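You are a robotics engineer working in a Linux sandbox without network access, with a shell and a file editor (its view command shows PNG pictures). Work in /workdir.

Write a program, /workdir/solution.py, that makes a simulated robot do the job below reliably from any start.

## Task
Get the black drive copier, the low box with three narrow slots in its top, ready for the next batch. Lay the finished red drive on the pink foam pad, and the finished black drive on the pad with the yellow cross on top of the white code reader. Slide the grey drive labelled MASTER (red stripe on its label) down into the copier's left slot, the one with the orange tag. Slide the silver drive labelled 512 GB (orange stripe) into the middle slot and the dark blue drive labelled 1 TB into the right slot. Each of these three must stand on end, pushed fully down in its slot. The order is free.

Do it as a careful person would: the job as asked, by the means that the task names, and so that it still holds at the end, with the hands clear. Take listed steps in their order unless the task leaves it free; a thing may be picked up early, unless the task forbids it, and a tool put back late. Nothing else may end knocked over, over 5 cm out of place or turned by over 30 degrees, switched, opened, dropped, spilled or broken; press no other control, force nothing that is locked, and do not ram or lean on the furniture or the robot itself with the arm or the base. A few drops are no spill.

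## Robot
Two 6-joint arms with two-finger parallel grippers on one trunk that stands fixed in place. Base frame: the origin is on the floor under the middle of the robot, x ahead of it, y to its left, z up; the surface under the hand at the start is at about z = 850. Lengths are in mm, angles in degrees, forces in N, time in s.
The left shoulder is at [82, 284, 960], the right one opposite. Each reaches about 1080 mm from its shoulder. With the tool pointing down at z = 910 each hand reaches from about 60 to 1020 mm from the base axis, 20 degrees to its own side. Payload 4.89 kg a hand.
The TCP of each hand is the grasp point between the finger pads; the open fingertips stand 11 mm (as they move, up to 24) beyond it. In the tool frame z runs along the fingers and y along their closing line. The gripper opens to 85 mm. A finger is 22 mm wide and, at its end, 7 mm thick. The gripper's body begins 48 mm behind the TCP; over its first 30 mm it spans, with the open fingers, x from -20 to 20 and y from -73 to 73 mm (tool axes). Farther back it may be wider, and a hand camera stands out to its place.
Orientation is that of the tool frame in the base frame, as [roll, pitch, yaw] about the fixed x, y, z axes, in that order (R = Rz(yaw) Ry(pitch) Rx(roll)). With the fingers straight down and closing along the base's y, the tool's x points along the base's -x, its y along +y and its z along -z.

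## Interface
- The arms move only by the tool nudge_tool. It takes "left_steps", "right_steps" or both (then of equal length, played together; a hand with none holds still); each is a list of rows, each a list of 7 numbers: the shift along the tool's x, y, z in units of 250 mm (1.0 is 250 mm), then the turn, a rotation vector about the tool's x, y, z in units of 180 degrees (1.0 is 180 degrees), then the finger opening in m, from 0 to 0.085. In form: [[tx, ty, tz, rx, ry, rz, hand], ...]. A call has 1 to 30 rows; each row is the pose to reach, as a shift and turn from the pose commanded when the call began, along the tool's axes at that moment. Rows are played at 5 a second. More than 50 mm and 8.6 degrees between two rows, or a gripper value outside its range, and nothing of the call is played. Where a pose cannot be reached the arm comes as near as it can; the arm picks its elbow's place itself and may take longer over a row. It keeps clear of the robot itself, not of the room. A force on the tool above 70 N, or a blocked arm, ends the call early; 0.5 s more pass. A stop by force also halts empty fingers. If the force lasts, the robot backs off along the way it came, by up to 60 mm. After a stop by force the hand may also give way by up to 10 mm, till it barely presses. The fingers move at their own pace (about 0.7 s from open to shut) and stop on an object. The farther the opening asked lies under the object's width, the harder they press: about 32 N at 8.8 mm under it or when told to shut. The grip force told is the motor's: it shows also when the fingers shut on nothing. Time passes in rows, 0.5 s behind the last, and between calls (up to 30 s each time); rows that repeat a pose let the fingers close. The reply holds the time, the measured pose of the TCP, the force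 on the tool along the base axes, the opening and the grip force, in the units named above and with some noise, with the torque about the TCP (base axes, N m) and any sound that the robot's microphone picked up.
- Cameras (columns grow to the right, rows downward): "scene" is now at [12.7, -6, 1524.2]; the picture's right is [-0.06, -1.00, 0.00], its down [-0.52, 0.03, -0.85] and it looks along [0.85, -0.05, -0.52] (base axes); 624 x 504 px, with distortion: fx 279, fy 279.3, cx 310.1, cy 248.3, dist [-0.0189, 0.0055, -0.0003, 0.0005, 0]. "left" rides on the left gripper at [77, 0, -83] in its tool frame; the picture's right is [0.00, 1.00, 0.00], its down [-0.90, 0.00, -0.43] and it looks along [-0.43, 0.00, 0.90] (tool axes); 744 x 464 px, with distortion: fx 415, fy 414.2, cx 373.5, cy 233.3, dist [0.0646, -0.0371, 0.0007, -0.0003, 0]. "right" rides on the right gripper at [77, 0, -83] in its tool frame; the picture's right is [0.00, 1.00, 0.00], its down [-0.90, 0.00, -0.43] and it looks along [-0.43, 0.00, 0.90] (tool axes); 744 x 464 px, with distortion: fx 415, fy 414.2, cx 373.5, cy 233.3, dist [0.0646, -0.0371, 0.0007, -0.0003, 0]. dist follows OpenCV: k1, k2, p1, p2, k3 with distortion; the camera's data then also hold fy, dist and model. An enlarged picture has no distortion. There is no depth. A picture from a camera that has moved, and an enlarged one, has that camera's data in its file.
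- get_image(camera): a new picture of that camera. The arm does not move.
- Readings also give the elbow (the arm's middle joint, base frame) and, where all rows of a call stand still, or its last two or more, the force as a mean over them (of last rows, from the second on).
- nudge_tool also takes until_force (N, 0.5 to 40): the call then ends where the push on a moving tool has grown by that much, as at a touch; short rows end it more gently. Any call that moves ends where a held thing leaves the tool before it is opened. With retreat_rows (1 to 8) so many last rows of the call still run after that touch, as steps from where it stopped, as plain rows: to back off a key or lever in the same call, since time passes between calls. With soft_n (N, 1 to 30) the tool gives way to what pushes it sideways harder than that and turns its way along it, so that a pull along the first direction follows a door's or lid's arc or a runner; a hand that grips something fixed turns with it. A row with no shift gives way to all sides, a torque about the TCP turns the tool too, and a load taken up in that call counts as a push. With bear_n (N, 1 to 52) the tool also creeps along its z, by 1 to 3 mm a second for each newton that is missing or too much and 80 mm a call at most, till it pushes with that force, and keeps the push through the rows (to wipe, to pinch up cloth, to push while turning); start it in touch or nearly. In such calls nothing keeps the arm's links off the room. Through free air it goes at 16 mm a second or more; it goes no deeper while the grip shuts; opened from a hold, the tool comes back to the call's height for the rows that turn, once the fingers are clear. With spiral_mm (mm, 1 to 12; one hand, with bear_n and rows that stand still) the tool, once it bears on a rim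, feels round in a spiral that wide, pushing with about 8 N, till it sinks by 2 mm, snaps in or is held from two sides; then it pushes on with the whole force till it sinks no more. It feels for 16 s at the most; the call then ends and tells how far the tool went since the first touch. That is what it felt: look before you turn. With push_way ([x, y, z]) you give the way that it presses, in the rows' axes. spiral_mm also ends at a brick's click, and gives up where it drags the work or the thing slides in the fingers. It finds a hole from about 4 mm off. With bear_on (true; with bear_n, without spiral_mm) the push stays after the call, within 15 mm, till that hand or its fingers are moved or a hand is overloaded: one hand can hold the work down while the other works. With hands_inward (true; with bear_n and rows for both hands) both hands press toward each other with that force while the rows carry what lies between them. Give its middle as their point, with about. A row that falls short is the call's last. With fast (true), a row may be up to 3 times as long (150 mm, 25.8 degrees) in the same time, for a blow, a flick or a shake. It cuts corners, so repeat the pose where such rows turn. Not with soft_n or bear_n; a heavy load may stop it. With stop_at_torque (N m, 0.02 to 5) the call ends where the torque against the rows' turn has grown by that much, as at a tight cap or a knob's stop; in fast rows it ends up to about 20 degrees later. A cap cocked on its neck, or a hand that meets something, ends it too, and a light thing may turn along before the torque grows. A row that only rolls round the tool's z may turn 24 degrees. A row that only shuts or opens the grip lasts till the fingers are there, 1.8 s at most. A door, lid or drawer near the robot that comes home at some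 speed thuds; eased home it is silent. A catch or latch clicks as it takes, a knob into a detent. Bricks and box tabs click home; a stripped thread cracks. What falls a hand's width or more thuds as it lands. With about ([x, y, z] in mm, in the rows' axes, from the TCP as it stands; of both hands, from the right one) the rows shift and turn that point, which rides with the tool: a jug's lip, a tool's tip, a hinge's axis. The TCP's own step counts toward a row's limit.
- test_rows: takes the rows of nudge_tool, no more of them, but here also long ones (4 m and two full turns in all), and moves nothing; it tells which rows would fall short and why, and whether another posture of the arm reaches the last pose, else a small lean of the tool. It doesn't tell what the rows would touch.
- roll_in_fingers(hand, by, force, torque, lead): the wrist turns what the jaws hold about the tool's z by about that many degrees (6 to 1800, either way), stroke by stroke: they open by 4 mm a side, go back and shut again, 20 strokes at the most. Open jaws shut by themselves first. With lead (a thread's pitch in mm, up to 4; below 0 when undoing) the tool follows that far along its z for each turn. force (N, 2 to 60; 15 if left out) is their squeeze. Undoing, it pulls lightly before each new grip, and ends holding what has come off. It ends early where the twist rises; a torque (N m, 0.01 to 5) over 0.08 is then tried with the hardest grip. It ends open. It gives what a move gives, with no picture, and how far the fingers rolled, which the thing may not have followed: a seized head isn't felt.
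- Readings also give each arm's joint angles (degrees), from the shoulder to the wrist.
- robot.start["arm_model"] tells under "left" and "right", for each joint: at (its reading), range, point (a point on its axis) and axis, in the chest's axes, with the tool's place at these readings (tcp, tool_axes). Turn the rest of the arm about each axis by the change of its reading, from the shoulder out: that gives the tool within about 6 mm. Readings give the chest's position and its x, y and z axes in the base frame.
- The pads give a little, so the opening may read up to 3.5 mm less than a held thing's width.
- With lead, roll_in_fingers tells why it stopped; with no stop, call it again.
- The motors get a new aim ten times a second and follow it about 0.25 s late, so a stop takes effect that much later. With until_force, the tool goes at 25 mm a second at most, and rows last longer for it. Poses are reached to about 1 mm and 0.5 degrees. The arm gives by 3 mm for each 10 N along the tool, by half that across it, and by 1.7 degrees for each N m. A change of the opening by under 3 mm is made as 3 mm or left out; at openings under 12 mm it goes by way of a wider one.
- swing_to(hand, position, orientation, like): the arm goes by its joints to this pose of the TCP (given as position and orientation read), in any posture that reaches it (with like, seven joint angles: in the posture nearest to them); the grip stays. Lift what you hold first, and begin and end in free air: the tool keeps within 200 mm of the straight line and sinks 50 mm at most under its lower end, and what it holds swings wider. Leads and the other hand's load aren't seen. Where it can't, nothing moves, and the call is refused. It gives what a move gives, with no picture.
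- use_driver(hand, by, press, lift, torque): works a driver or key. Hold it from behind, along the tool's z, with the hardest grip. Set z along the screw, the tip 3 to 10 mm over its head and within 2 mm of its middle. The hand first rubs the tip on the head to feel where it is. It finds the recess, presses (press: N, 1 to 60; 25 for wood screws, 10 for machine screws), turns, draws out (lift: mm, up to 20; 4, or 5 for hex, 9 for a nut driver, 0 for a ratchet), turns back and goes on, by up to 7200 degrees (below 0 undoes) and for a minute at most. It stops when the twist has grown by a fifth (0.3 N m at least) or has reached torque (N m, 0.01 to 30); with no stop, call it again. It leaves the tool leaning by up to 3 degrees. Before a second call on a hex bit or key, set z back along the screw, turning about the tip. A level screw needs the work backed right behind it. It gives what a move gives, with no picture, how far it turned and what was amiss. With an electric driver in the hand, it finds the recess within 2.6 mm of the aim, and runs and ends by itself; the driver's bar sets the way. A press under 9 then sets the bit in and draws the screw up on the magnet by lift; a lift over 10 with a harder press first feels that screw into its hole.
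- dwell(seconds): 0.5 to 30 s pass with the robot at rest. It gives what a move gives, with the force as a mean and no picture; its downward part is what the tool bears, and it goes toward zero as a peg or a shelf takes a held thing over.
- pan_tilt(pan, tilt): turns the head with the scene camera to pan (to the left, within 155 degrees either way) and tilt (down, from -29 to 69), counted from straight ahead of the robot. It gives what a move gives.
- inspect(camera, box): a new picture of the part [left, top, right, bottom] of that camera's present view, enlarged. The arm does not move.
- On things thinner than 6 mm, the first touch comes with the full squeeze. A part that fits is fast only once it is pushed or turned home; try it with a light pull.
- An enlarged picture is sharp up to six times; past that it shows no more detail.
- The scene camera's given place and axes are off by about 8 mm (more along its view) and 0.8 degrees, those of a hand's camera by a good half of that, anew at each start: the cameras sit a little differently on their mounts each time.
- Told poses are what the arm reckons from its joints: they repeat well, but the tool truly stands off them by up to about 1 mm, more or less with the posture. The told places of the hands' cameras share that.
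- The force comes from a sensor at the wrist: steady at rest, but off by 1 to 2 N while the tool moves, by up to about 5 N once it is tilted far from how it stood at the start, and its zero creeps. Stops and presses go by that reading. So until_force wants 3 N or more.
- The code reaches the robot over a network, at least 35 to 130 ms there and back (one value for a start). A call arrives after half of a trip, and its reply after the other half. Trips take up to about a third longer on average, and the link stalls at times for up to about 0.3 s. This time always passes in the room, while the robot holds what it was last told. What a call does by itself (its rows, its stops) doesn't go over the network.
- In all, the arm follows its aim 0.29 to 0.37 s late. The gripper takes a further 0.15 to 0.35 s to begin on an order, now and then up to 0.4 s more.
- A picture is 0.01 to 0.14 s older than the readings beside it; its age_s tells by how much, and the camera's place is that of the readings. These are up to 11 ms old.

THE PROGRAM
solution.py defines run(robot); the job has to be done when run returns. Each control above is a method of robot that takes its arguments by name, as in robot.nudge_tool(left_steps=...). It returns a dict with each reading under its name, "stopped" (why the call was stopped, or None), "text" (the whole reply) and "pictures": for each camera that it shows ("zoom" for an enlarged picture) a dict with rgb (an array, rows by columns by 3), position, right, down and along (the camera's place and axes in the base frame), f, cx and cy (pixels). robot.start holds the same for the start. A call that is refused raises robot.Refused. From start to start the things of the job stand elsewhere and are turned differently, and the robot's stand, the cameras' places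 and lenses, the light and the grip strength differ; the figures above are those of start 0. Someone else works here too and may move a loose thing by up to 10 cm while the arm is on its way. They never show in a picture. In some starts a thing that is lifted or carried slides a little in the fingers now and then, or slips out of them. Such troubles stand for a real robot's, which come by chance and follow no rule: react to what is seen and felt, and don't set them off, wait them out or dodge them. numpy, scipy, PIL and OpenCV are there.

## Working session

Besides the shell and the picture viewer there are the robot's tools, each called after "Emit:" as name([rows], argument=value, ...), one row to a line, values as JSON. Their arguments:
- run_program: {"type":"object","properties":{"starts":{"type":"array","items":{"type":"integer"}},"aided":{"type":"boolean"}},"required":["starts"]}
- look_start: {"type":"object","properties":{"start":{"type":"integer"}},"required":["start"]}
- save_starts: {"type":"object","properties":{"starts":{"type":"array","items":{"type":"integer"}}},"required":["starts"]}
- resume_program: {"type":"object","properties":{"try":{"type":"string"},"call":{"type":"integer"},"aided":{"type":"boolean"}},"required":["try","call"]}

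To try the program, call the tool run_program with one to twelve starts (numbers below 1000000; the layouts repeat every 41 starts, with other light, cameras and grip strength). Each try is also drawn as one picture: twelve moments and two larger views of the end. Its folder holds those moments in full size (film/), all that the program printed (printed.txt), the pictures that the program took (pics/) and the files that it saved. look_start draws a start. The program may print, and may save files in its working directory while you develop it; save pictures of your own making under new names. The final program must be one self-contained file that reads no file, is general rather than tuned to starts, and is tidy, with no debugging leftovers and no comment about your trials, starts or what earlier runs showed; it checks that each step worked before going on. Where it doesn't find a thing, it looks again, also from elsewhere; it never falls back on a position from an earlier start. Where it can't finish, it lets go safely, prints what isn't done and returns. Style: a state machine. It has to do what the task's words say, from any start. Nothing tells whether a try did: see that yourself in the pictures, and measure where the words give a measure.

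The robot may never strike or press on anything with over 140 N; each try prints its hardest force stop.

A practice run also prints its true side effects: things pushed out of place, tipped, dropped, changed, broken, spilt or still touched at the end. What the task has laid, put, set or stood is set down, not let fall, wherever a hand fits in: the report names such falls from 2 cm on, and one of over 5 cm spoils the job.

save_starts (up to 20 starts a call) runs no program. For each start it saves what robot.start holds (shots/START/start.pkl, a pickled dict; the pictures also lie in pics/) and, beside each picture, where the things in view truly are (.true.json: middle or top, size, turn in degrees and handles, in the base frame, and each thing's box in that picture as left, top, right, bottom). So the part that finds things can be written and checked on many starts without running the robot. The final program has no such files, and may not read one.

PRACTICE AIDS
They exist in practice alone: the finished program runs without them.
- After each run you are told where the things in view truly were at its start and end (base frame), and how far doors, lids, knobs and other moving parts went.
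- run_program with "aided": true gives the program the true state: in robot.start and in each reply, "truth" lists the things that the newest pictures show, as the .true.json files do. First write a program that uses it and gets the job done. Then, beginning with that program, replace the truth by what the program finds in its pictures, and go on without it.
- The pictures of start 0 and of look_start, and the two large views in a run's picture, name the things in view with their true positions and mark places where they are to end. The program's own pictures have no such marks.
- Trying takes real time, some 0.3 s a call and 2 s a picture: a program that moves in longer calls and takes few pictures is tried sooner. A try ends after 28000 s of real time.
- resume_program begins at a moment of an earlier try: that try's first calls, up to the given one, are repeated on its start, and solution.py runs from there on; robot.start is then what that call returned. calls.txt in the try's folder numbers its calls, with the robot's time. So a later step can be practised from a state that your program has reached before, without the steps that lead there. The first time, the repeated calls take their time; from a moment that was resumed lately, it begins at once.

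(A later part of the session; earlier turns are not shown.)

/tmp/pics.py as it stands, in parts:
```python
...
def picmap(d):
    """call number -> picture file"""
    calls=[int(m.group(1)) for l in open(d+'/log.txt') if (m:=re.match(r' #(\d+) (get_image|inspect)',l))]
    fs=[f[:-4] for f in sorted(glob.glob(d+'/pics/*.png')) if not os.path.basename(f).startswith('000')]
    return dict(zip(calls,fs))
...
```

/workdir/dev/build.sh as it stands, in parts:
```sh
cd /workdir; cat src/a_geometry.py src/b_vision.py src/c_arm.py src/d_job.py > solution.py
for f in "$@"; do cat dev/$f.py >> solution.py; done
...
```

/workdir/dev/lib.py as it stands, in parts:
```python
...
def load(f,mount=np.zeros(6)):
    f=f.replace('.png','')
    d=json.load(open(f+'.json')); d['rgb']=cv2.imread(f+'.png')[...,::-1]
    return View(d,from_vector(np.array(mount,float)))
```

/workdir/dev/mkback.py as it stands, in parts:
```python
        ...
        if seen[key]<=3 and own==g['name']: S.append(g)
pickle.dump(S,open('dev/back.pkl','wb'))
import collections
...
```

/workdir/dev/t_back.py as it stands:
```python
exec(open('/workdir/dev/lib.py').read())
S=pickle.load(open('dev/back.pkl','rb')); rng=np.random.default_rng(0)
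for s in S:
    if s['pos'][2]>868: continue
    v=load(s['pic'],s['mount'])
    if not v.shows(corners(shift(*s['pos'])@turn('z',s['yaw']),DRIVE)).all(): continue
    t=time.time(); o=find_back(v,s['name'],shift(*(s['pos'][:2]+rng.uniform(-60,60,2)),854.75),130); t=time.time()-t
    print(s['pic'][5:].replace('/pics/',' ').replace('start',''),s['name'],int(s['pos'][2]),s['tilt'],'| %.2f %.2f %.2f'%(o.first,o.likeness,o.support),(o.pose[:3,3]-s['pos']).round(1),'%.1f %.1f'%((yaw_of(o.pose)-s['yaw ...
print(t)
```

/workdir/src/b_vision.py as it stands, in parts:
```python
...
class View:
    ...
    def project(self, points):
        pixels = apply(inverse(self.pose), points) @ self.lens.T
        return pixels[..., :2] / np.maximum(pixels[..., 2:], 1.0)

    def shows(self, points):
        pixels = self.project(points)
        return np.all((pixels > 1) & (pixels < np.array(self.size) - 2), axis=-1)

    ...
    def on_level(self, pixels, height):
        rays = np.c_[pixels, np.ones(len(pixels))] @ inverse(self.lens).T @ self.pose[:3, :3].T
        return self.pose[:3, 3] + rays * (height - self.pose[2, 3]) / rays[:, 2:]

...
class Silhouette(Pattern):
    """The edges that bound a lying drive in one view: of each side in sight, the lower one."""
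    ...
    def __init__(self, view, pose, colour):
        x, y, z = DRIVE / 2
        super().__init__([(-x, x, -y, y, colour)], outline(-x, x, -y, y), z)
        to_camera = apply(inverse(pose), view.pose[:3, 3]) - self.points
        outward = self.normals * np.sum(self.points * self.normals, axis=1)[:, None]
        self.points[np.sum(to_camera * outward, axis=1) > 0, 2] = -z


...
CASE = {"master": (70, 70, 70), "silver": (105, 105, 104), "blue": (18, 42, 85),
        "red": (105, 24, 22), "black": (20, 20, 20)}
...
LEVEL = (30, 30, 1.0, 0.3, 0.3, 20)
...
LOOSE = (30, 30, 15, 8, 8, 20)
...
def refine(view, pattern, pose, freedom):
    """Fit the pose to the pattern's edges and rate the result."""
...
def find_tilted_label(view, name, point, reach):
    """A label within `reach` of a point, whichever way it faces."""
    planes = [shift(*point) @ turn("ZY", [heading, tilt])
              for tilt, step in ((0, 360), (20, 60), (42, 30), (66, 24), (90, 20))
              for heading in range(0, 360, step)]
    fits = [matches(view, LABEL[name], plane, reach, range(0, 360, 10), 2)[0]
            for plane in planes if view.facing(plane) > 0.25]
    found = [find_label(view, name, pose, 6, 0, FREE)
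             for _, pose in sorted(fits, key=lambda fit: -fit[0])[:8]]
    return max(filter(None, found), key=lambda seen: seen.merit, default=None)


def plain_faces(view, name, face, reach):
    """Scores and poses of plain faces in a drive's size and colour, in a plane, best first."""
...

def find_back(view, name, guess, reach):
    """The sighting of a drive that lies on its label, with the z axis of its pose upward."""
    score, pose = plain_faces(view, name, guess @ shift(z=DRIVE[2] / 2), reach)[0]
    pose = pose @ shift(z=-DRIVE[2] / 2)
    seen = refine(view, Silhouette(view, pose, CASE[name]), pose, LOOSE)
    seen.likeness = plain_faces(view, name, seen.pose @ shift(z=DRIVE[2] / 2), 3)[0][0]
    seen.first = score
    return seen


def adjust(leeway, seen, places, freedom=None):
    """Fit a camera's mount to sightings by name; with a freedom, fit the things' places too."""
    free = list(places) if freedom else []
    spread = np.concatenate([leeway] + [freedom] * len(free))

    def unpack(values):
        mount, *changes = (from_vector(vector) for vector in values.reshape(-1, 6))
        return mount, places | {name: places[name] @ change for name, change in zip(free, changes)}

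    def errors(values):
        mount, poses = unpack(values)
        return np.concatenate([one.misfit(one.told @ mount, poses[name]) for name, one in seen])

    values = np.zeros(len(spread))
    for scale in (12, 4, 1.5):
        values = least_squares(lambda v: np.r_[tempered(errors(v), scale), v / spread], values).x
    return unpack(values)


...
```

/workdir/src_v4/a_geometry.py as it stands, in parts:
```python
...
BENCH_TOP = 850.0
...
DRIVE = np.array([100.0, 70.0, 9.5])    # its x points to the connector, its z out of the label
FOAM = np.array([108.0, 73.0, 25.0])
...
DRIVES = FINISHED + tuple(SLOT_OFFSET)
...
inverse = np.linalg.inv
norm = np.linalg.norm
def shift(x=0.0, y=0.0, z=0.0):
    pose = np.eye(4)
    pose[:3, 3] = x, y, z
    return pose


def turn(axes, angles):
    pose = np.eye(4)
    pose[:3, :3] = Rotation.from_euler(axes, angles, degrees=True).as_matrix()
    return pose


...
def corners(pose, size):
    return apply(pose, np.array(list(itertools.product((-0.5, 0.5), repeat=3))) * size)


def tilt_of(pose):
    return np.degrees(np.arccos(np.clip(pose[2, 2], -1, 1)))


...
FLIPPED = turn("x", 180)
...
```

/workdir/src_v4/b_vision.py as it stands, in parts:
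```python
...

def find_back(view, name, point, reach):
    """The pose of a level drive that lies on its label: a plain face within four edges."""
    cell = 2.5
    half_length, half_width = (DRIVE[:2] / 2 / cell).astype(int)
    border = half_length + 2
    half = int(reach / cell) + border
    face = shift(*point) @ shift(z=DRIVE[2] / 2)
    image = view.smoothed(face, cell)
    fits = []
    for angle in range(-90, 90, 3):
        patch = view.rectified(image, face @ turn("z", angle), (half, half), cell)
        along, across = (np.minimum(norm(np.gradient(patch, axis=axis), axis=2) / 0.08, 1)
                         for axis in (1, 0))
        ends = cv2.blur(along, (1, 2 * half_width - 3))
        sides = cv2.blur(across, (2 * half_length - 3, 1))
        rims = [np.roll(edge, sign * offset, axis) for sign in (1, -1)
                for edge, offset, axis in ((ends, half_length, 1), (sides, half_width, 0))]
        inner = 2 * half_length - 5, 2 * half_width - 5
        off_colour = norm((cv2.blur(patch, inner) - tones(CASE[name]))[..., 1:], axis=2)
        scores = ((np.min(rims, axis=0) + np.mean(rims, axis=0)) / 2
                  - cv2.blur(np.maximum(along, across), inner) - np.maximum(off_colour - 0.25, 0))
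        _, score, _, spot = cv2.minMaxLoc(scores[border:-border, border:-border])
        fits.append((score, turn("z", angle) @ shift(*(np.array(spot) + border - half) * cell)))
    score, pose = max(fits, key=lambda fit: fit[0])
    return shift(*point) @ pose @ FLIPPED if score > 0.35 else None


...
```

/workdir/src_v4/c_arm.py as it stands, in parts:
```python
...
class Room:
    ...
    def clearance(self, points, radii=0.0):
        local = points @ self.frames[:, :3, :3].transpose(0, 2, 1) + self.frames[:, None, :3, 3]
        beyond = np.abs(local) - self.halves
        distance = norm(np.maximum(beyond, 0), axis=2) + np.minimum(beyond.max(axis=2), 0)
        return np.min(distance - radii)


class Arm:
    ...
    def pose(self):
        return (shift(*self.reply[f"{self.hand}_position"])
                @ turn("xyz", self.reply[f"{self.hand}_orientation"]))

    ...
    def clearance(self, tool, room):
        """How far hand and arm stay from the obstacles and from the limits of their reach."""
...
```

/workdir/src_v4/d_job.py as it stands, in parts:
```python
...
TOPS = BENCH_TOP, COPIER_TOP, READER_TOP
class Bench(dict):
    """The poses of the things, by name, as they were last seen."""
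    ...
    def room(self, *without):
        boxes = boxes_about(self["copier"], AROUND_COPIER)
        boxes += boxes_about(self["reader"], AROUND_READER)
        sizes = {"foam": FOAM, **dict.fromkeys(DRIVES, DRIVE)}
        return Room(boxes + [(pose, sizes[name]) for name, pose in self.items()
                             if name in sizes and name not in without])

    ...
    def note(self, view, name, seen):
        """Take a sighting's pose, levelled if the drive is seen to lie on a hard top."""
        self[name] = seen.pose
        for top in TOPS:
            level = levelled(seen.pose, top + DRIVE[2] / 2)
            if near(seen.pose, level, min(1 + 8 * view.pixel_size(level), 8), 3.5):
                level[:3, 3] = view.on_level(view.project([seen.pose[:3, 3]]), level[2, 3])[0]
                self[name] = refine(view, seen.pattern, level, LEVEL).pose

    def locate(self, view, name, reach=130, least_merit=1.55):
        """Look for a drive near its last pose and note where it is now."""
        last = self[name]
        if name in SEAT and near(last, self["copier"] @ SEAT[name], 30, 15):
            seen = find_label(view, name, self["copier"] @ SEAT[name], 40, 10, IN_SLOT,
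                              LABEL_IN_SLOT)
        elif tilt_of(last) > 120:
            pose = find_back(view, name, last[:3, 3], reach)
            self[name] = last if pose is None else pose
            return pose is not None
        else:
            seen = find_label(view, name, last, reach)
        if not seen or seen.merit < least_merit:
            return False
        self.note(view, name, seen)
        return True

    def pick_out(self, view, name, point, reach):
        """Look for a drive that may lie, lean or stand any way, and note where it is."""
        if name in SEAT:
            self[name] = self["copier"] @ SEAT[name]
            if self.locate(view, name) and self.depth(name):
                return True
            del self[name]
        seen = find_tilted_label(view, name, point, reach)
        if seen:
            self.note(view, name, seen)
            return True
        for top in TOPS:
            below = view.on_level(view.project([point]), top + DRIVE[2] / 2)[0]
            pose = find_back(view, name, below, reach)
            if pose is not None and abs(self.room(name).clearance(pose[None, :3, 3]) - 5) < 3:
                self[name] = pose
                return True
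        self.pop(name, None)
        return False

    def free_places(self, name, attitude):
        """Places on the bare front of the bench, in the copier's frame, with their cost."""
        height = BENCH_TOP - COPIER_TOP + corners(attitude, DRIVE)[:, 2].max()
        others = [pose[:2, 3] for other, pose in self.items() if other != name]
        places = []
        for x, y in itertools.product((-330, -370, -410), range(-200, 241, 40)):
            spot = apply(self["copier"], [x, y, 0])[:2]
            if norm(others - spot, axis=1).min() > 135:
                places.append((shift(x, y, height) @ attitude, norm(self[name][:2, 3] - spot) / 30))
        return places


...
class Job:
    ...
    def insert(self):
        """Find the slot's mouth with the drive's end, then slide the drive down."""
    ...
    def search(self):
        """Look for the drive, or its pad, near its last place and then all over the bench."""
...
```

```bash
cd /workdir && sed -i 's|        x, y, z = DRIVE / 2$|        x, y, z = DRIVE / 2 - BEVEL|' src/b_vision.py && sed -i 's|^FOAM = |BEVEL = 0.6\nFOAM = |' src/a_geometry.py && python3 dev/t_back.py | grep left | awk 'NR<=32' && cat > dev/t_backneg.py <<'E'
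exec(open('/workdir/dev/lib.py').read())
import re; sys.path.insert(0,'dev'); from pics import picmap
rng=np.random.default_rng(int(sys.argv[1])); cv2.setNumThreads(1); n=0
for d in sys.argv[2:]:
    L=open(d+'/log.txt').read().split('\n'); pm=picmap(d)
    mo=[eval(re.search(r'adjust (\[.*?\])',l)[1]) for l in L if l.startswith('    adjust')]
    calls=[]
    for l in L:
        if l.startswith('STATE'): st=l.split()[1]
        if (m:=re.match(r' #(\d+) (get_image|inspect)',l)) and st in('search',): calls.append(int(m[1]))
    for c in calls[:20]:
        v=load(pm[c],mo[0] if 'left' in pm[c] else mo[1])
        for name in DRIVES:
            for top in TOPS[:2]:
                p=v.on_level(np.array([np.array(v.size)/2]),top+4.75)[0]
                o=find_back(v,name,shift(*p),190); n+=1
                if o.likeness>0.35 and o.support>0.5: print(pm[c][5:],name,top,'%.2f %.2f %.2f'%(o.first,o.likeness,o.support),o.pose[:3,3].round(),round(tilt_of(o.pose)))
print(n)
E
python3 dev/t_backneg.py 0 runs/020_start1036 > /tmp/n1.txt & python3 dev/t_backneg.py 0 runs/020_start1039 > /tmp/n2.txt; wait; cat /tmp/n1.txt /tmp/n2.txt | cut -c1-120 | grep -v " red "; grep " red " /tmp/n1.txt /tmp/n2.txt | cut -c12-130
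```

```text
016_0 113_left silver 855 180 | 0.76 0.76 0.92 [-0.3 -1.4 -0.9] -0.0 2.5
018_312 202_left master 855 180 | 0.73 0.72 0.89 [ 0.2 -1.  -1.3] -0.2 0.7
018_312 216_left master 855 180 | 0.74 0.73 0.89 [ 0.6 -0.6 -1.5] -0.7 0.6
020_1029 048_left red 855 180 | 0.71 0.70 1.00 [-0.3  0.6  0.1] -0.1 0.5
020_1029 063_left red 855 180 | 0.75 0.75 0.97 [ 0.7  0.7 -0.2] 0.2 1.4
020_1029 065_left red 855 180 | 0.72 0.72 1.00 [-0.3  0.5  0.4] 0.2 0.4
020_1033 095_left black 860 174 | 0.76 0.76 1.00 [-0.9  1.9  0. ] -0.7 5.8
020_1033 118_left black 855 180 | 0.80 0.80 1.00 [0.1 1.3 0.3] 0.1 0.3
020_1036 183_left blue 855 180 | 0.80 0.79 1.00 [ 0.4  1.1 -0.5] -0.2 0.7
020_1038 090_left black 855 180 | 0.52 0.52 0.97 [0.7 0.3 0.1] -0.4 0.4
020_1038 098_left black 855 180 | 0.66 0.66 1.00 [-29.7   3.2   0.4] -0.3 1.0
020_1038 105_left black 855 180 | 0.67 0.69 1.00 [-58.8   4.5   0. ] -0.5 1.1
020_1038 217_left silver 855 180 | 0.80 0.80 0.86 [0.3 0.  0.1] 0.0 1.5
020_1038 232_left silver 855 180 | 0.78 0.77 0.89 [ 0.  -0.1 -0.7] -0.7 0.9
020_1038 469_left master 855 180 | 0.74 0.72 0.92 [ 1.3  1.2 -1.3] -0.7 3.5
020_1039 092_left red 864 180 | 0.64 0.65 1.00 [ 1.  -1.5 -2. ] -0.8 1.8
020_1039 095_left red 864 180 | 0.53 0.52 0.97 [ 0.9 -1.5 -1.5] -0.7 1.3
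020_1039 100_left red 864 180 | 0.69 0.71 0.97 [ 0.8 -0.5  0.9] -0.7 1.9
020_1039 381_left silver 855 180 | 0.82 0.82 0.94 [ 0.3 -0.  -0.6] -0.4 1.9
020_1039 396_left silver 855 180 | 0.81 0.81 0.92 [ 0.2 -0.3 -0.4] -0.5 2.2
020_1046 054_left red 862 173 | 0.75 0.75 0.92 [-0.2 -0.7  0.2] 0.1 6.4
020_1046 078_left red 855 180 | 0.72 0.72 1.00 [ 0.  -0.3 -0.4] -0.1 0.6
020_1046 300_left blue 863 172 | 0.69 0.70 0.89 [ 2.   0.  -2.6] -0.4 8.2
020_1046 328_left blue 855 180 | 0.74 0.74 1.00 [-0.8 -0.  -0.7] 0.2 1.5
020_1046 330_left blue 855 180 | 0.82 0.82 1.00 [-0.3 -0.6  0.2] -0.0 0.7
020_1046 343_left blue 855 180 | 0.72 0.73 1.00 [-0.5  0.5 -0.6] 0.1 1.6
020_1046 345_left blue 855 180 | 0.81 0.81 1.00 [-0.1 -0.1 -0.4] -0.1 0.7
020_1046 358_left blue 855 180 | 0.74 0.73 1.00 [-0.1  0.6 -0.8] 0.4 1.5
020_1046 360_left blue 855 180 | 0.82 0.82 1.00 [0.4 0.1 0.1] 0.2 0.7
020_1046 402_left blue 855 180 | 0.73 0.73 1.00 [-1.   0.5 -0.7] 0.3 1.6
020_1046 416_left blue 855 180 | 0.74 0.74 1.00 [-0.4  0.5 -0.8] -0.3 1.6
020_1046 418_left blue 855 180 | 0.82 0.82 1.00 [0.4 0.  0.1] -0.4 0.8
020_start1036/pics/041_zoom black 850.0 0.59 0.59 0.89 [904. 191. 855.] 7
020_start1036/pics/041_zoom black 930.0 0.77 0.80 1.00 [590. -35. 921.] 9
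020_start1036/pics/041_zoom silver 850.0 0.59 0.59 0.89 [904. 191. 855.] 7
020_start1036/pics/041_zoom silver 930.0 0.77 0.80 1.00 [590. -35. 921.] 9
020_start1036/pics/041_zoom master 850.0 0.59 0.59 0.89 [904. 191. 855.] 7
020_start1036/pics/041_zoom master 930.0 0.77 0.80 1.00 [590. -35. 921.] 9
020_start1036/pics/042_zoom black 930.0 0.77 0.78 1.00 [587. -35. 925.] 8
020_start1036/pics/042_zoom silver 930.0 0.77 0.78 1.00 [587. -35. 925.] 8
020_start1036/pics/042_zoom master 930.0 0.77 0.78 1.00 [587. -35. 925.] 8
020_start1036/pics/044_zoom black 850.0 0.40 0.48 1.00 [597. -36. 925.] 3
020_start1036/pics/044_zoom black 930.0 0.78 0.78 1.00 [586. -35. 926.] 8
020_start1036/pics/044_zoom silver 850.0 0.40 0.48 1.00 [597. -36. 925.] 3
020_start1036/pics/044_zoom silver 930.0 0.77 0.78 1.00 [586. -35. 926.] 8
020_start1036/pics/044_zoom master 850.0 0.40 0.48 1.00 [597. -36. 925.] 3
020_start1036/pics/044_zoom master 930.0 0.78 0.78 1.00 [586. -35. 926.] 8
020_start1036/pics/048_zoom black 850.0 0.35 0.35 0.72 [ 641. -316.  877.] 7
020_start1036/pics/048_zoom silver 850.0 0.35 0.35 0.72 [ 641. -316.  877.] 7
020_start1036/pics/048_zoom master 850.0 0.35 0.35 0.72 [ 641. -316.  877.] 7
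020_start1036/pics/050_zoom black 850.0 0.57 0.61 0.81 [908. 191. 852.] 7
020_start1036/pics/050_zoom black 930.0 0.78 0.81 1.00 [588. -35. 924.] 8
020_start1036/pics/050_zoom silver 850.0 0.57 0.61 0.81 [908. 191. 852.] 7
020_start1036/pics/050_zoom silver 930.0 0.78 0.81 1.00 [588. -35. 924.] 8
020_start1036/pics/050_zoom master 850.0 0.57 0.61 0.81 [908. 191. 852.] 7
020_start1036/pics/050_zoom master 930.0 0.78 0.81 1.00 [588. -35. 924.] 8
020_start1036/pics/052_zoom black 850.0 0.54 0.59 0.81 [918. 194. 845.] 6
020_start1036/pics/052_zoom black 930.0 0.60 0.61 0.81 [870. 160. 952.] 2
020_start1036/pics/052_zoom silver 850.0 0.54 0.59 0.81 [918. 194. 845.] 6
020_start1036/pics/052_zoom silver 930.0 0.60 0.61 0.81 [870. 160. 952.] 2
020_start1036/pics/052_zoom master 850.0 0.54 0.59 0.81 [918. 194. 845.] 6
020_start1036/pics/052_zoom master 930.0 0.60 0.61 0.81 [870. 160. 952.] 2
020_start1036/pics/059_zoom black 850.0 0.56 0.64 0.78 [933. 197. 834.] 6
020_start1036/pics/059_zoom black 930.0 0.59 0.63 0.67 [865. 155. 955.] 4
020_start1036/pics/059_zoom silver 850.0 0.56 0.64 0.78 [933. 197. 834.] 6
020_start1036/pics/059_zoom silver 930.0 0.59 0.63 0.67 [865. 155. 955.] 4
020_start1036/pics/059_zoom master 850.0 0.56 0.64 0.78 [933. 197. 834.] 6
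020_start1036/pics/059_zoom master 930.0 0.59 0.63 0.67 [865. 155. 955.] 4
020_start1036/pics/060_zoom black 850.0 0.52 0.52 0.58 [1065.  -45.  863.] 1
020_start1036/pics/060_zoom black 930.0 0.59 0.63 0.72 [879. 159. 946.] 4
020_start1036/pics/060_zoom silver 850.0 0.52 0.52 0.58 [1065.  -45.  863.] 1
020_start1036/pics/060_zoom silver 930.0 0.59 0.63 0.72 [879. 159. 946.] 4
020_start1036/pics/060_zoom master 850.0 0.52 0.52 0.58 [1065.  -45.  863.] 1
020_start1036/pics/060_zoom master 930.0 0.59 0.63 0.72 [879. 159. 946.] 4
020_start1036/pics/067_zoom black 850.0 0.55 0.55 0.67 [1061.  -44.  867.] 3
020_start1036/pics/067_zoom black 930.0 0.58 0.64 0.67 [886. 160. 942.] 5
020_start1036/pics/067_zoom silver 850.0 0.55 0.55 0.67 [1061.  -44.  867.] 3
020_start1036/pics/067_zoom silver 930.0 0.58 0.64 0.67 [886. 160. 942.] 5
020_start1036/pics/067_zoom master 850.0 0.55 0.55 0.67 [1061.  -44.  867.] 3
020_start1036/pics/067_zoom master 930.0 0.58 0.64 0.67 [886. 160. 942.] 5
020_start1036/pics/068_zoom black 850.0 0.57 0.60 0.72 [921. 194. 843.] 6
020_start1036/pics/068_zoom black 930.0 0.59 0.61 0.81 [883. 162. 944.] 3
020_start1036/pics/068_zoom silver 850.0 0.57 0.60 0.72 [921. 194. 843.] 6
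020_start1036/pics/068_zoom silver 930.0 0.59 0.61 0.81 [883. 162. 944.] 3
020_start1036/pics/068_zoom master 850.0 0.57 0.60 0.72 [921. 194. 843.] 6
020_start1036/pics/068_zoom master 930.0 0.59 0.61 0.81 [883. 162. 944.] 3
020_start1036/pics/086_zoom black 850.0 0.37 0.40 0.69 [ 746. -426.  856.] 10
020_start1036/pics/086_zoom silver 850.0 0.37 0.40 0.69 [ 746. -426.  856.] 10
020_start1036/pics/086_zoom master 850.0 0.37 0.40 0.69 [ 746. -426.  856.] 10
020_start1036/pics/138_zoom black 930.0 0.39 0.45 0.53 [799. 184. 927.] 3
020_start1036/pics/138_zoom silver 930.0 0.39 0.45 0.53 [799. 184. 927.] 3
020_start1036/pics/138_zoom master 930.0 0.39 0.45 0.53 [799. 184. 927.] 3
020_start1036/pics/139_zoom black 930.0 0.78 0.78 1.00 [587. -34. 925.] 8
020_start1036/pics/139_zoom silver 930.0 0.77 0.78 1.00 [587. -34. 925.] 8
020_start1036/pics/139_zoom master 930.0 0.78 0.78 1.00 [587. -34. 925.] 8
020_start1036/pics/140_zoom black 930.0 0.79 0.78 1.00 [592. -34. 921.] 9
020_start1036/pics/140_zoom silver 930.0 0.78 0.78 1.00 [592. -34. 921.] 9
020_start1036/pics/140_zoom master 930.0 0.79 0.78 1.00 [592. -34. 921.] 9
020_start1036/pics/143_zoom black 930.0 0.43 0.45 0.53 [ 582. -262.  936.] 4
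020_start1036/pics/143_zoom silver 930.0 0.43 0.45 0.53 [ 582. -262.  936.] 4
020_start1036/pics/143_zoom master 930.0 0.43 0.45 0.53 [ 582. -262.  936.] 4
020_start1036/pics/145_zoom black 850.0 0.58 0.61 0.83 [901. 188. 857.] 7
020_start1036/pics/145_zoom black 930.0 0.80 0.81 1.00 [591. -34. 921.] 9
020_start1036/pics/145_zoom silver 850.0 0.58 0.61 0.83 [901. 188. 857.] 7
020_start1036/pics/145_zoom silver 930.0 0.79 0.81 1.00 [591. -34. 921.] 9
020_start1036/pics/145_zoom master 850.0 0.58 0.61 0.83 [901. 188. 857.] 7
020_start1036/pics/145_zoom master 930.0 0.80 0.81 1.00 [591. -34. 921.] 9
200
020_start1039/pics/041_zoom black 850.0 0.60 0.53 0.64 [787. 385. 853.] 6
020_start1039/pics/041_zoom black 930.0 0.74 0.78 1.00 [544.  79. 921.] 9
020_start1039/pics/041_zoom silver 850.0 0.60 0.53 0.64 [787. 385. 853.] 6
020_start1039/pics/041_zoom silver 930.0 0.74 0.77 1.00 [544.  79. 921.] 9
020_start1039/pics/041_zoom master 850.0 0.60 0.53 0.64 [787. 385. 853.] 6
020_start1039/pics/041_zoom master 930.0 0.74 0.78 1.00 [544.  79. 921.] 9
020_start1039/pics/044_zoom black 850.0 0.34 0.53 0.58 [592.  86. 881.] 5
020_start1039/pics/044_zoom black 930.0 0.72 0.77 1.00 [543.  79. 922.] 9
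020_start1039/pics/044_zoom silver 850.0 0.34 0.52 0.58 [592.  86. 881.] 5
020_start1039/pics/044_zoom silver 930.0 0.72 0.77 1.00 [543.  79. 922.] 9
020_start1039/pics/044_zoom master 850.0 0.34 0.53 0.58 [592.  86. 881.] 5
020_start1039/pics/044_zoom master 930.0 0.72 0.77 1.00 [543.  79. 922.] 9
020_start1039/pics/050_zoom black 850.0 0.60 0.45 0.83 [787. 379. 861.] 8
020_start1039/pics/050_zoom black 930.0 0.54 0.53 0.56 [732. 457. 938.] 2
020_start1039/pics/050_zoom silver 850.0 0.60 0.45 0.83 [787. 379. 861.] 8
020_start1039/pics/050_zoom silver 930.0 0.54 0.53 0.56 [732. 457. 938.] 2
020_start1039/pics/050_zoom master 850.0 0.60 0.45 0.83 [787. 379. 861.] 8
020_start1039/pics/050_zoom master 930.0 0.54 0.53 0.56 [732. 457. 938.] 2
020_start1039/pics/052_zoom black 930.0 0.75 0.77 1.00 [544.  79. 921.] 9
020_start1039/pics/052_zoom silver 930.0 0.75 0.77 1.00 [544.  79. 921.] 9
020_start1039/pics/052_zoom master 930.0 0.75 0.77 1.00 [544.  79. 921.] 9
020_start1039/pics/054_zoom black 850.0 0.60 0.53 0.61 [784. 383. 856.] 5
020_start1039/pics/054_zoom black 930.0 0.53 0.52 0.56 [745. 466. 926.] 1
020_start1039/pics/054_zoom silver 850.0 0.60 0.53 0.61 [784. 383. 856.] 5
020_start1039/pics/054_zoom silver 930.0 0.53 0.52 0.56 [745. 466. 926.] 1
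020_start1039/pics/054_zoom master 850.0 0.60 0.53 0.61 [784. 383. 856.] 5
020_start1039/pics/054_zoom master 930.0 0.53 0.52 0.56 [745. 466. 926.] 1
020_start1039/pics/060_left black 850.0 0.44 0.57 0.64 [717. 491. 856.] 9
020_start1039/pics/060_left black 930.0 0.76 0.77 1.00 [597. 104. 906.] 4
020_start1039/pics/060_left silver 850.0 0.44 0.57 0.64 [717. 491. 856.] 9
020_start1039/pics/060_left silver 930.0 0.76 0.77 1.00 [597. 104. 906.] 4
020_start1039/pics/060_left master 850.0 0.44 0.57 0.64 [717. 491. 856.] 9
020_start1039/pics/060_left master 930.0 0.76 0.77 1.00 [597. 104. 906.] 4
020_start1039/pics/070_zoom black 850.0 0.61 0.57 0.69 [780. 381. 860.] 3
020_start1039/pics/070_zoom black 930.0 0.54 0.57 0.61 [715. 346. 911.] 2
020_start1039/pics/070_zoom silver 850.0 0.61 0.57 0.69 [780. 381. 860.] 3
020_start1039/pics/070_zoom silver 930.0 0.54 0.57 0.61 [715. 346. 911.] 2
020_start1039/pics/070_zoom master 850.0 0.61 0.57 0.69 [780. 381. 860.] 3
020_start1039/pics/070_zoom master 930.0 0.54 0.57 0.61 [715. 346. 911.] 2
020_start1039/pics/073_zoom black 850.0 0.34 0.56 0.61 [592.  86. 881.] 5
020_start1039/pics/073_zoom black 930.0 0.72 0.77 1.00 [543.  79. 922.] 9
020_start1039/pics/073_zoom silver 850.0 0.34 0.56 0.61 [592.  86. 881.] 5
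020_start1039/pics/073_zoom silver 930.0 0.72 0.77 1.00 [543.  79. 922.] 9
020_start1039/pics/073_zoom master 850.0 0.34 0.56 0.61 [592.  86. 881.] 5
020_start1039/pics/073_zoom master 930.0 0.72 0.77 1.00 [543.  79. 922.] 9
020_start1039/pics/077_zoom black 930.0 0.53 0.52 0.61 [730. 456. 939.] 2
020_start1039/pics/077_zoom silver 930.0 0.53 0.52 0.61 [730. 456. 939.] 2
020_start1039/pics/077_zoom master 930.0 0.53 0.52 0.61 [730. 456. 939.] 2
020_start1039/pics/079_zoom black 930.0 0.75 0.77 1.00 [544.  79. 921.] 9
020_start1039/pics/079_zoom silver 930.0 0.75 0.77 1.00 [544.  79. 921.] 9
020_start1039/pics/079_zoom master 930.0 0.75 0.77 1.00 [544.  79. 921.] 9
020_start1039/pics/080_zoom black 850.0 0.58 0.48 0.75 [804. 389. 847.] 7
020_start1039/pics/080_zoom black 930.0 0.53 0.54 0.56 [746. 467. 926.] 1
020_start1039/pics/080_zoom silver 850.0 0.58 0.48 0.75 [804. 389. 847.] 7
020_start1039/pics/080_zoom silver 930.0 0.53 0.54 0.56 [746. 467. 926.] 1
020_start1039/pics/080_zoom master 850.0 0.58 0.48 0.75 [804. 389. 847.] 7
020_start1039/pics/080_zoom master 930.0 0.53 0.54 0.56 [746. 467. 926.] 1
020_start1039/pics/082_zoom black 850.0 0.45 0.45 0.64 [ 955. -239.  853.] 2
020_start1039/pics/082_zoom black 930.0 0.46 0.60 0.78 [ 895. -209.  942.] 11
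020_start1039/pics/082_zoom silver 850.0 0.45 0.45 0.64 [ 955. -239.  853.] 2
020_start1039/pics/082_zoom silver 930.0 0.46 0.60 0.78 [ 895. -209.  942.] 11
020_start1039/pics/082_zoom master 850.0 0.45 0.45 0.64 [ 955. -239.  853.] 2
020_start1039/pics/082_zoom master 930.0 0.46 0.60 0.78 [ 895. -209.  942.] 11
020_start1039/pics/085_left black 930.0 0.52 0.55 0.81 [921. 103. 920.] 1
020_start1039/pics/085_left silver 930.0 0.52 0.55 0.81 [921. 103. 920.] 1
020_start1039/pics/085_left master 930.0 0.52 0.55 0.81 [921. 103. 920.] 1
200
:020_start1036/pics/041_zoom red 850.0 0.57 0.66 1.00 [601. 148. 863.] 3
:020_start1036/pics/041_zoom red 930.0 0.66 0.67 1.00 [599. 148. 865.] 3
:020_start1036/pics/042_zoom red 850.0 0.58 0.59 0.94 [602. 148. 862.] 3
:020_start1036/pics/042_zoom red 930.0 0.63 0.59 0.92 [596. 147. 866.] 6
:020_start1036/pics/138_zoom red 850.0 0.57 0.62 0.97 [601. 148. 864.] 3
:020_start1036/pics/138_zoom red 930.0 0.65 0.62 0.89 [595. 147. 867.] 6
:020_start1036/pics/139_zoom red 850.0 0.59 0.59 1.00 [601. 148. 863.] 3
:020_start1036/pics/139_zoom red 930.0 0.63 0.61 0.61 [563. 139. 902.] 4
:020_start1036/pics/146_zoom red 850.0 0.68 0.70 1.00 [602. 149. 861.] 3
:020_start1036/pics/146_zoom red 930.0 0.71 0.72 0.56 [553. 136. 913.] 5
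:020_start1039/pics/041_zoom red 850.0 0.77 0.77 0.97 [550. 171. 861.] 1
:020_start1039/pics/041_zoom red 930.0 0.73 0.77 0.83 [543. 169. 869.] 4
:020_start1039/pics/042_zoom red 850.0 0.78 0.77 0.94 [551. 171. 860.] 1
:020_start1039/pics/042_zoom red 930.0 0.74 0.76 0.72 [525. 164. 883.] 11
:020_start1039/pics/044_zoom red 850.0 0.78 0.78 1.00 [550. 171. 860.] 1
:020_start1039/pics/044_zoom red 930.0 0.75 0.76 0.56 [494. 151. 925.] 8
:020_start1039/pics/046_zoom red 850.0 0.77 0.77 0.97 [550. 171. 861.] 1
:020_start1039/pics/046_zoom red 930.0 0.74 0.75 0.61 [492. 150. 929.] 9
:020_start1039/pics/050_zoom red 930.0 0.70 0.75 0.58 [487. 149. 933.] 9
:020_start1039/pics/052_zoom red 930.0 0.34 0.36 1.00 [544.  79. 921.] 9
:020_start1039/pics/060_left red 930.0 0.37 0.38 1.00 [597. 104. 906.] 4
:020_start1039/pics/071_zoom red 850.0 0.77 0.77 0.94 [551. 171. 860.] 1
:020_start1039/pics/071_zoom red 930.0 0.74 0.75 0.72 [527. 165. 880.] 10
:020_start1039/pics/073_zoom red 850.0 0.78 0.78 1.00 [551. 171. 860.] 1
:020_start1039/pics/073_zoom red 930.0 0.75 0.75 0.64 [490. 149. 931.] 9
:020_start1039/pics/074_zoom red 850.0 0.78 0.77 0.97 [550. 171. 861.] 1
:020_start1039/pics/074_zoom red 930.0 0.74 0.75 0.61 [497. 151. 923.] 9
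:020_start1039/pics/077_zoom red 930.0 0.69 0.76 0.56 [489. 149. 931.] 9
:020_start1039/pics/079_zoom red 930.0 0.34 0.36 1.00 [544.  79. 921.] 9
```

```bash
cd /workdir && python3 - <<'E'
p='src/b_vision.py'; s=open(p).read()
a=s.index('def find_back'); b=s.index('def adjust')
s=s[:a]+'''def find_back(view, name, point, reach):
    """The sighting of a drive that lies on its label; the z axis of its pose points up."""
    up = shift(z=DRIVE[2] / 2)
    for _, face in plain_faces(view, name, shift(*point) @ up, reach)[:6]:
        pose = face @ inverse(up)
        seen = refine(view, Silhouette(view, pose, CASE[name]), pose, LOOSE)
        if seen.support > 0.84 and plain_faces(view, name, seen.pose @ up, 3)[0][0] > 0.4:
            return seen
    return None


'''+s[b:]
s=s.replace('''    return max(filter(None, found), key=lambda seen: seen.merit, default=None)
''','''    return max((seen for seen in found if seen and seen.merit > 1.5),
               key=lambda seen: seen.merit, default=None)
''')
open(p,'w').write(s)
p='src/d_job.py'; s=open(p).read()
s=s.replace('''                self[name] = refine(view, seen.pattern, level, LEVEL).pose

''','''                self[name] = refine(view, seen.pattern, level, LEVEL).pose
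        if isinstance(seen.pattern, Silhouette):
            self[name] = self[name] @ FLIPPED

''')
s=s.replace('''            pose = find_back(view, name, last[:3, 3], reach)
            self[name] = last if pose is None else pose
            return pose is not None
''','''            seen, least_merit = find_back(view, name, last[:3, 3], reach), 0
''')
a=s.index('        seen = find_tilted_label(view, name, point, reach)'); b=s.index('    def free_places')
s=s[:a]+'''        seen = find_tilted_label(view, name, point, reach)
        seen = seen or next(self.resting_backs(view, name, point, reach), None)
        if seen:
            self.note(view, name, seen)
        else:
            self.pop(name, None)
        return bool(seen)

    def resting_backs(self, view, name, point, reach):
        """Yield the sightings of a drive's back that have something under them."""
        for top in TOPS:
            below = view.on_level(view.project([point]), top + DRIVE[2] / 2)[0]
            seen = find_back(view, name, below, reach)
            if seen and -4 < self.room(name).clearance(seen.pose[None, :3, 3]) < 20:
                yield seen

'''+s[b:]
open(p,'w').write(s)
E
cat > dev/t_back.py <<'E'
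exec(open('/workdir/dev/lib.py').read())
S=pickle.load(open('dev/back.pkl','rb')); rng=np.random.default_rng(0); n=0; E=[]
for s in S:
    if s['pos'][2]>868: continue
    v=load(s['pic'],s['mount'])
    if not v.shows(corners(shift(*s['pos'])@turn('z',s['yaw']),DRIVE)).all(): continue
    o=find_back(v,s['name'],(*(s['pos'][:2]+rng.uniform(-60,60,2)),854.75),130); n+=1
    tag=s['pic'][5:].replace('/pics/',' ').replace('start',''),s['name'],int(s['pos'][2]),s['tilt']
    if not o: print(*tag,'MISSED'); continue
    B=Bench(); B.note(v,s['name'],o); p=B[s['name']]; e=p[:3,3]-s['pos']; dt=tilt_of(p)-s['tilt']
    if norm(e)>(2 if 'left' in s['pic'] else 8) or abs(dt)>(1.5 if 'left' in s['pic'] else 5): print(*tag,'%.2f'%o.support,e.round(1),round(dt,1))
print(n)
E
python3 dev/t_back.py
```

```text
016_0 109_zoom silver 855 180 0.94 [  7.2   1.7 -10.6] -1.7
016_0 110_zoom silver 855 180 0.94 [  9.2   2.4 -13.6] -1.8
020_1033 095_left black 860 174 1.00 [-0.9  1.9  0. ] 0.2
020_1036 042_zoom red 861 173 0.94 [ 4.4  0.8 -5.3] 7.0
020_1038 098_left black 855 180 1.00 [-29.5   3.1  -0.2] -0.3
020_1038 105_left black 855 180 1.00 [-58.6   4.5  -0.4] -0.3
020_1038 466_zoom master 855 180 0.94 [-6.9 -3.4 10. ] -6.2
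020_1038 467_zoom master 855 180 0.92 [-4.9 -2.4  7.6] -6.0
020_1038 469_left master 855 180 0.92 [ 1.6  1.2 -0.8] -0.2
020_1039 041_zoom red 864 180 0.97 [ 6.5  1.8 -7.9] -0.4
020_1039 042_zoom red 864 180 0.94 [ 6.8  1.9 -8. ] -0.5
020_1039 044_zoom red 864 180 1.00 [ 6.6  1.8 -8.1] -0.4
020_1039 092_left red 864 180 1.00 [ 2.2 -2.8 -6.5] -0.2
020_1039 095_left red 864 180 0.97 [ 1.4 -4.4 -7. ] -0.2
020_1039 100_left red 864 180 0.97 [ 0.8 -0.5  0.9] -1.9
020_1039 329_zoom silver 864 180 1.00 [  5.5 116.1  -1.6] -6.2
020_1039 379_zoom silver 855 180 0.92 [ 5.7  2.6 -8. ] -2.7
020_1046 300_left blue 863 172 0.89 [ 2.   0.  -2.6] -0.2
020_1051 196_zoom silver 855 180 0.92 [-10.2  -0.8  11.3] -4.8
020_1051 219_left silver 855 180 0.86 [-2.   0.5 -0.8] -0.1
80
```

```bash
cd /workdir && python3 - <<'E'
p='src/d_job.py'; s=open(p).read()
s=s.replace('''            seen, least_merit = find_back(view, name, last[:3, 3], reach), 0
''','''            seen, least_merit = self.resting_back(view, name, last[:3, 3], reach), 0
''')
s=s.replace('''        seen = find_tilted_label(view, name, point, reach)
        seen = seen or next(self.resting_backs(view, name, point, reach), None)
''','''        seen = (find_tilted_label(view, name, point, reach)
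                or self.resting_back(view, name, point, reach))
''')
a=s.index('    def resting_backs'); b=s.index('    def free_places')
s=s[:a]+'''    def resting_back(self, view, name, point, reach):
        """The sighting of a drive's back that has something under it."""
        for top in (*TOPS, BENCH_TOP + FOAM[2]):
            below = view.on_level(view.project([point]), top + DRIVE[2] / 2)[0]
            seen = find_back(view, name, below, reach)
            if seen and -10 < self.room(name).clearance(seen.pose[None, :3, 3]) < 20:
                return seen
        return None

'''+s[b:]
open(p,'w').write(s)
E
grep "    bench" runs/020_start1046/log.txt | cut -c1-900; awk '/FAULT blue/{f=1} f' runs/020_start1046/log.txt | grep  "plan\|back" | head -14 | cut -c1-200
```

```text
    bench {'copier': '[833.9 -17.7 930. ] yaw -5.3 tilt 0.0', 'reader': '[ 626.9 -413.8  912. ] yaw -7.1 tilt 0.0', 'red': '[834.1 -17.6 934.8] yaw -95.2 tilt 0.0', 'black': '[ 824.  -126.8  934.8] yaw -95.2 tilt 0.0', 'silver': '[650.9 119.9 854.7] yaw -6.3 tilt 0.0', 'blue': '[654.3   4.3 854.7] yaw -39.7 tilt 0.0', 'master': '[637.3 211.4 854.7] yaw -5.2 tilt 0.0', 'foam': '[ 630.5 -103.6  862.5] yaw -3.4 tilt 0.0'}
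    back [ 672.9 -216.7  854.8] yaw 63.0 tilt 180.0 err [ 7.9 -0.7 -8.2] tyaw 49.0 ttilt 172
    back [ 671.5 -218.8  854.8] yaw 57.0 tilt 180.0 err [ 6.5 -2.8 -8.2] tyaw 49.0 ttilt 172
    back [ 666.  -217.9  854.8] yaw 54.0 tilt 180.0 err [ 1.  -1.9 -8.2] tyaw 49.0 ttilt 172
    plan [  0.   -0.  -11.6 180.    0.    0. ] 81 copier [-330.  -200.   -75.2] yaw 0.0 tilt 180.0 cpu 0.3
    back [ 484.5 -184.3  851.7] yaw -6.0 tilt 180.0 err [ -3.5   3.7 -32.3] tyaw -8.0 ttilt 168
    back [ 489.2 -187.3  851.7] yaw -6.0 tilt 180.0 err [  1.2   0.7 -32.3] tyaw -8.0 ttilt 168
    plan [  0.   -0.  -11.6 180.    0.    0. ] 81 copier [-330.  -200.   -75.2] yaw 0.0 tilt 180.0 cpu 0.3
    back [ 482.  -186.   851.5] yaw -6.0 tilt 180.0 err [-3.  -0.  -3.5] tyaw -6.0 ttilt 180
    back [ 484.2 -188.8  851.5] yaw -6.0 tilt 180.0 err [-0.8 -2.8 -3.5] tyaw -6.0 ttilt 180
    plan [  0.   -0.  -11.6 180.    0.    0. ] 81 copier [-330.  -200.   -75.2] yaw 0.0 tilt 180.0 cpu 0.3
    back [ 484.6 -186.4  851.5] yaw -6.0 tilt 180.0 err [-2.4  0.6 -3.5] tyaw -5.0 ttilt 180
    back [ 486.8 -189.2  851.5] yaw -6.0 tilt 180.0 err [-0.2 -2.2 -3.5] tyaw -5.0 ttilt 180
    plan [  0.   -0.  -11.6 180.    0.    0. ] 81 copier [-330.  -200.   -75.2] yaw 0.0 tilt 180.0 cpu 0.3
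    back [ 484.4 -186.5  851.5] yaw -3.0 tilt 180.0 err [-1.6  0.5 -3.5] tyaw -5.0 ttilt 180
```

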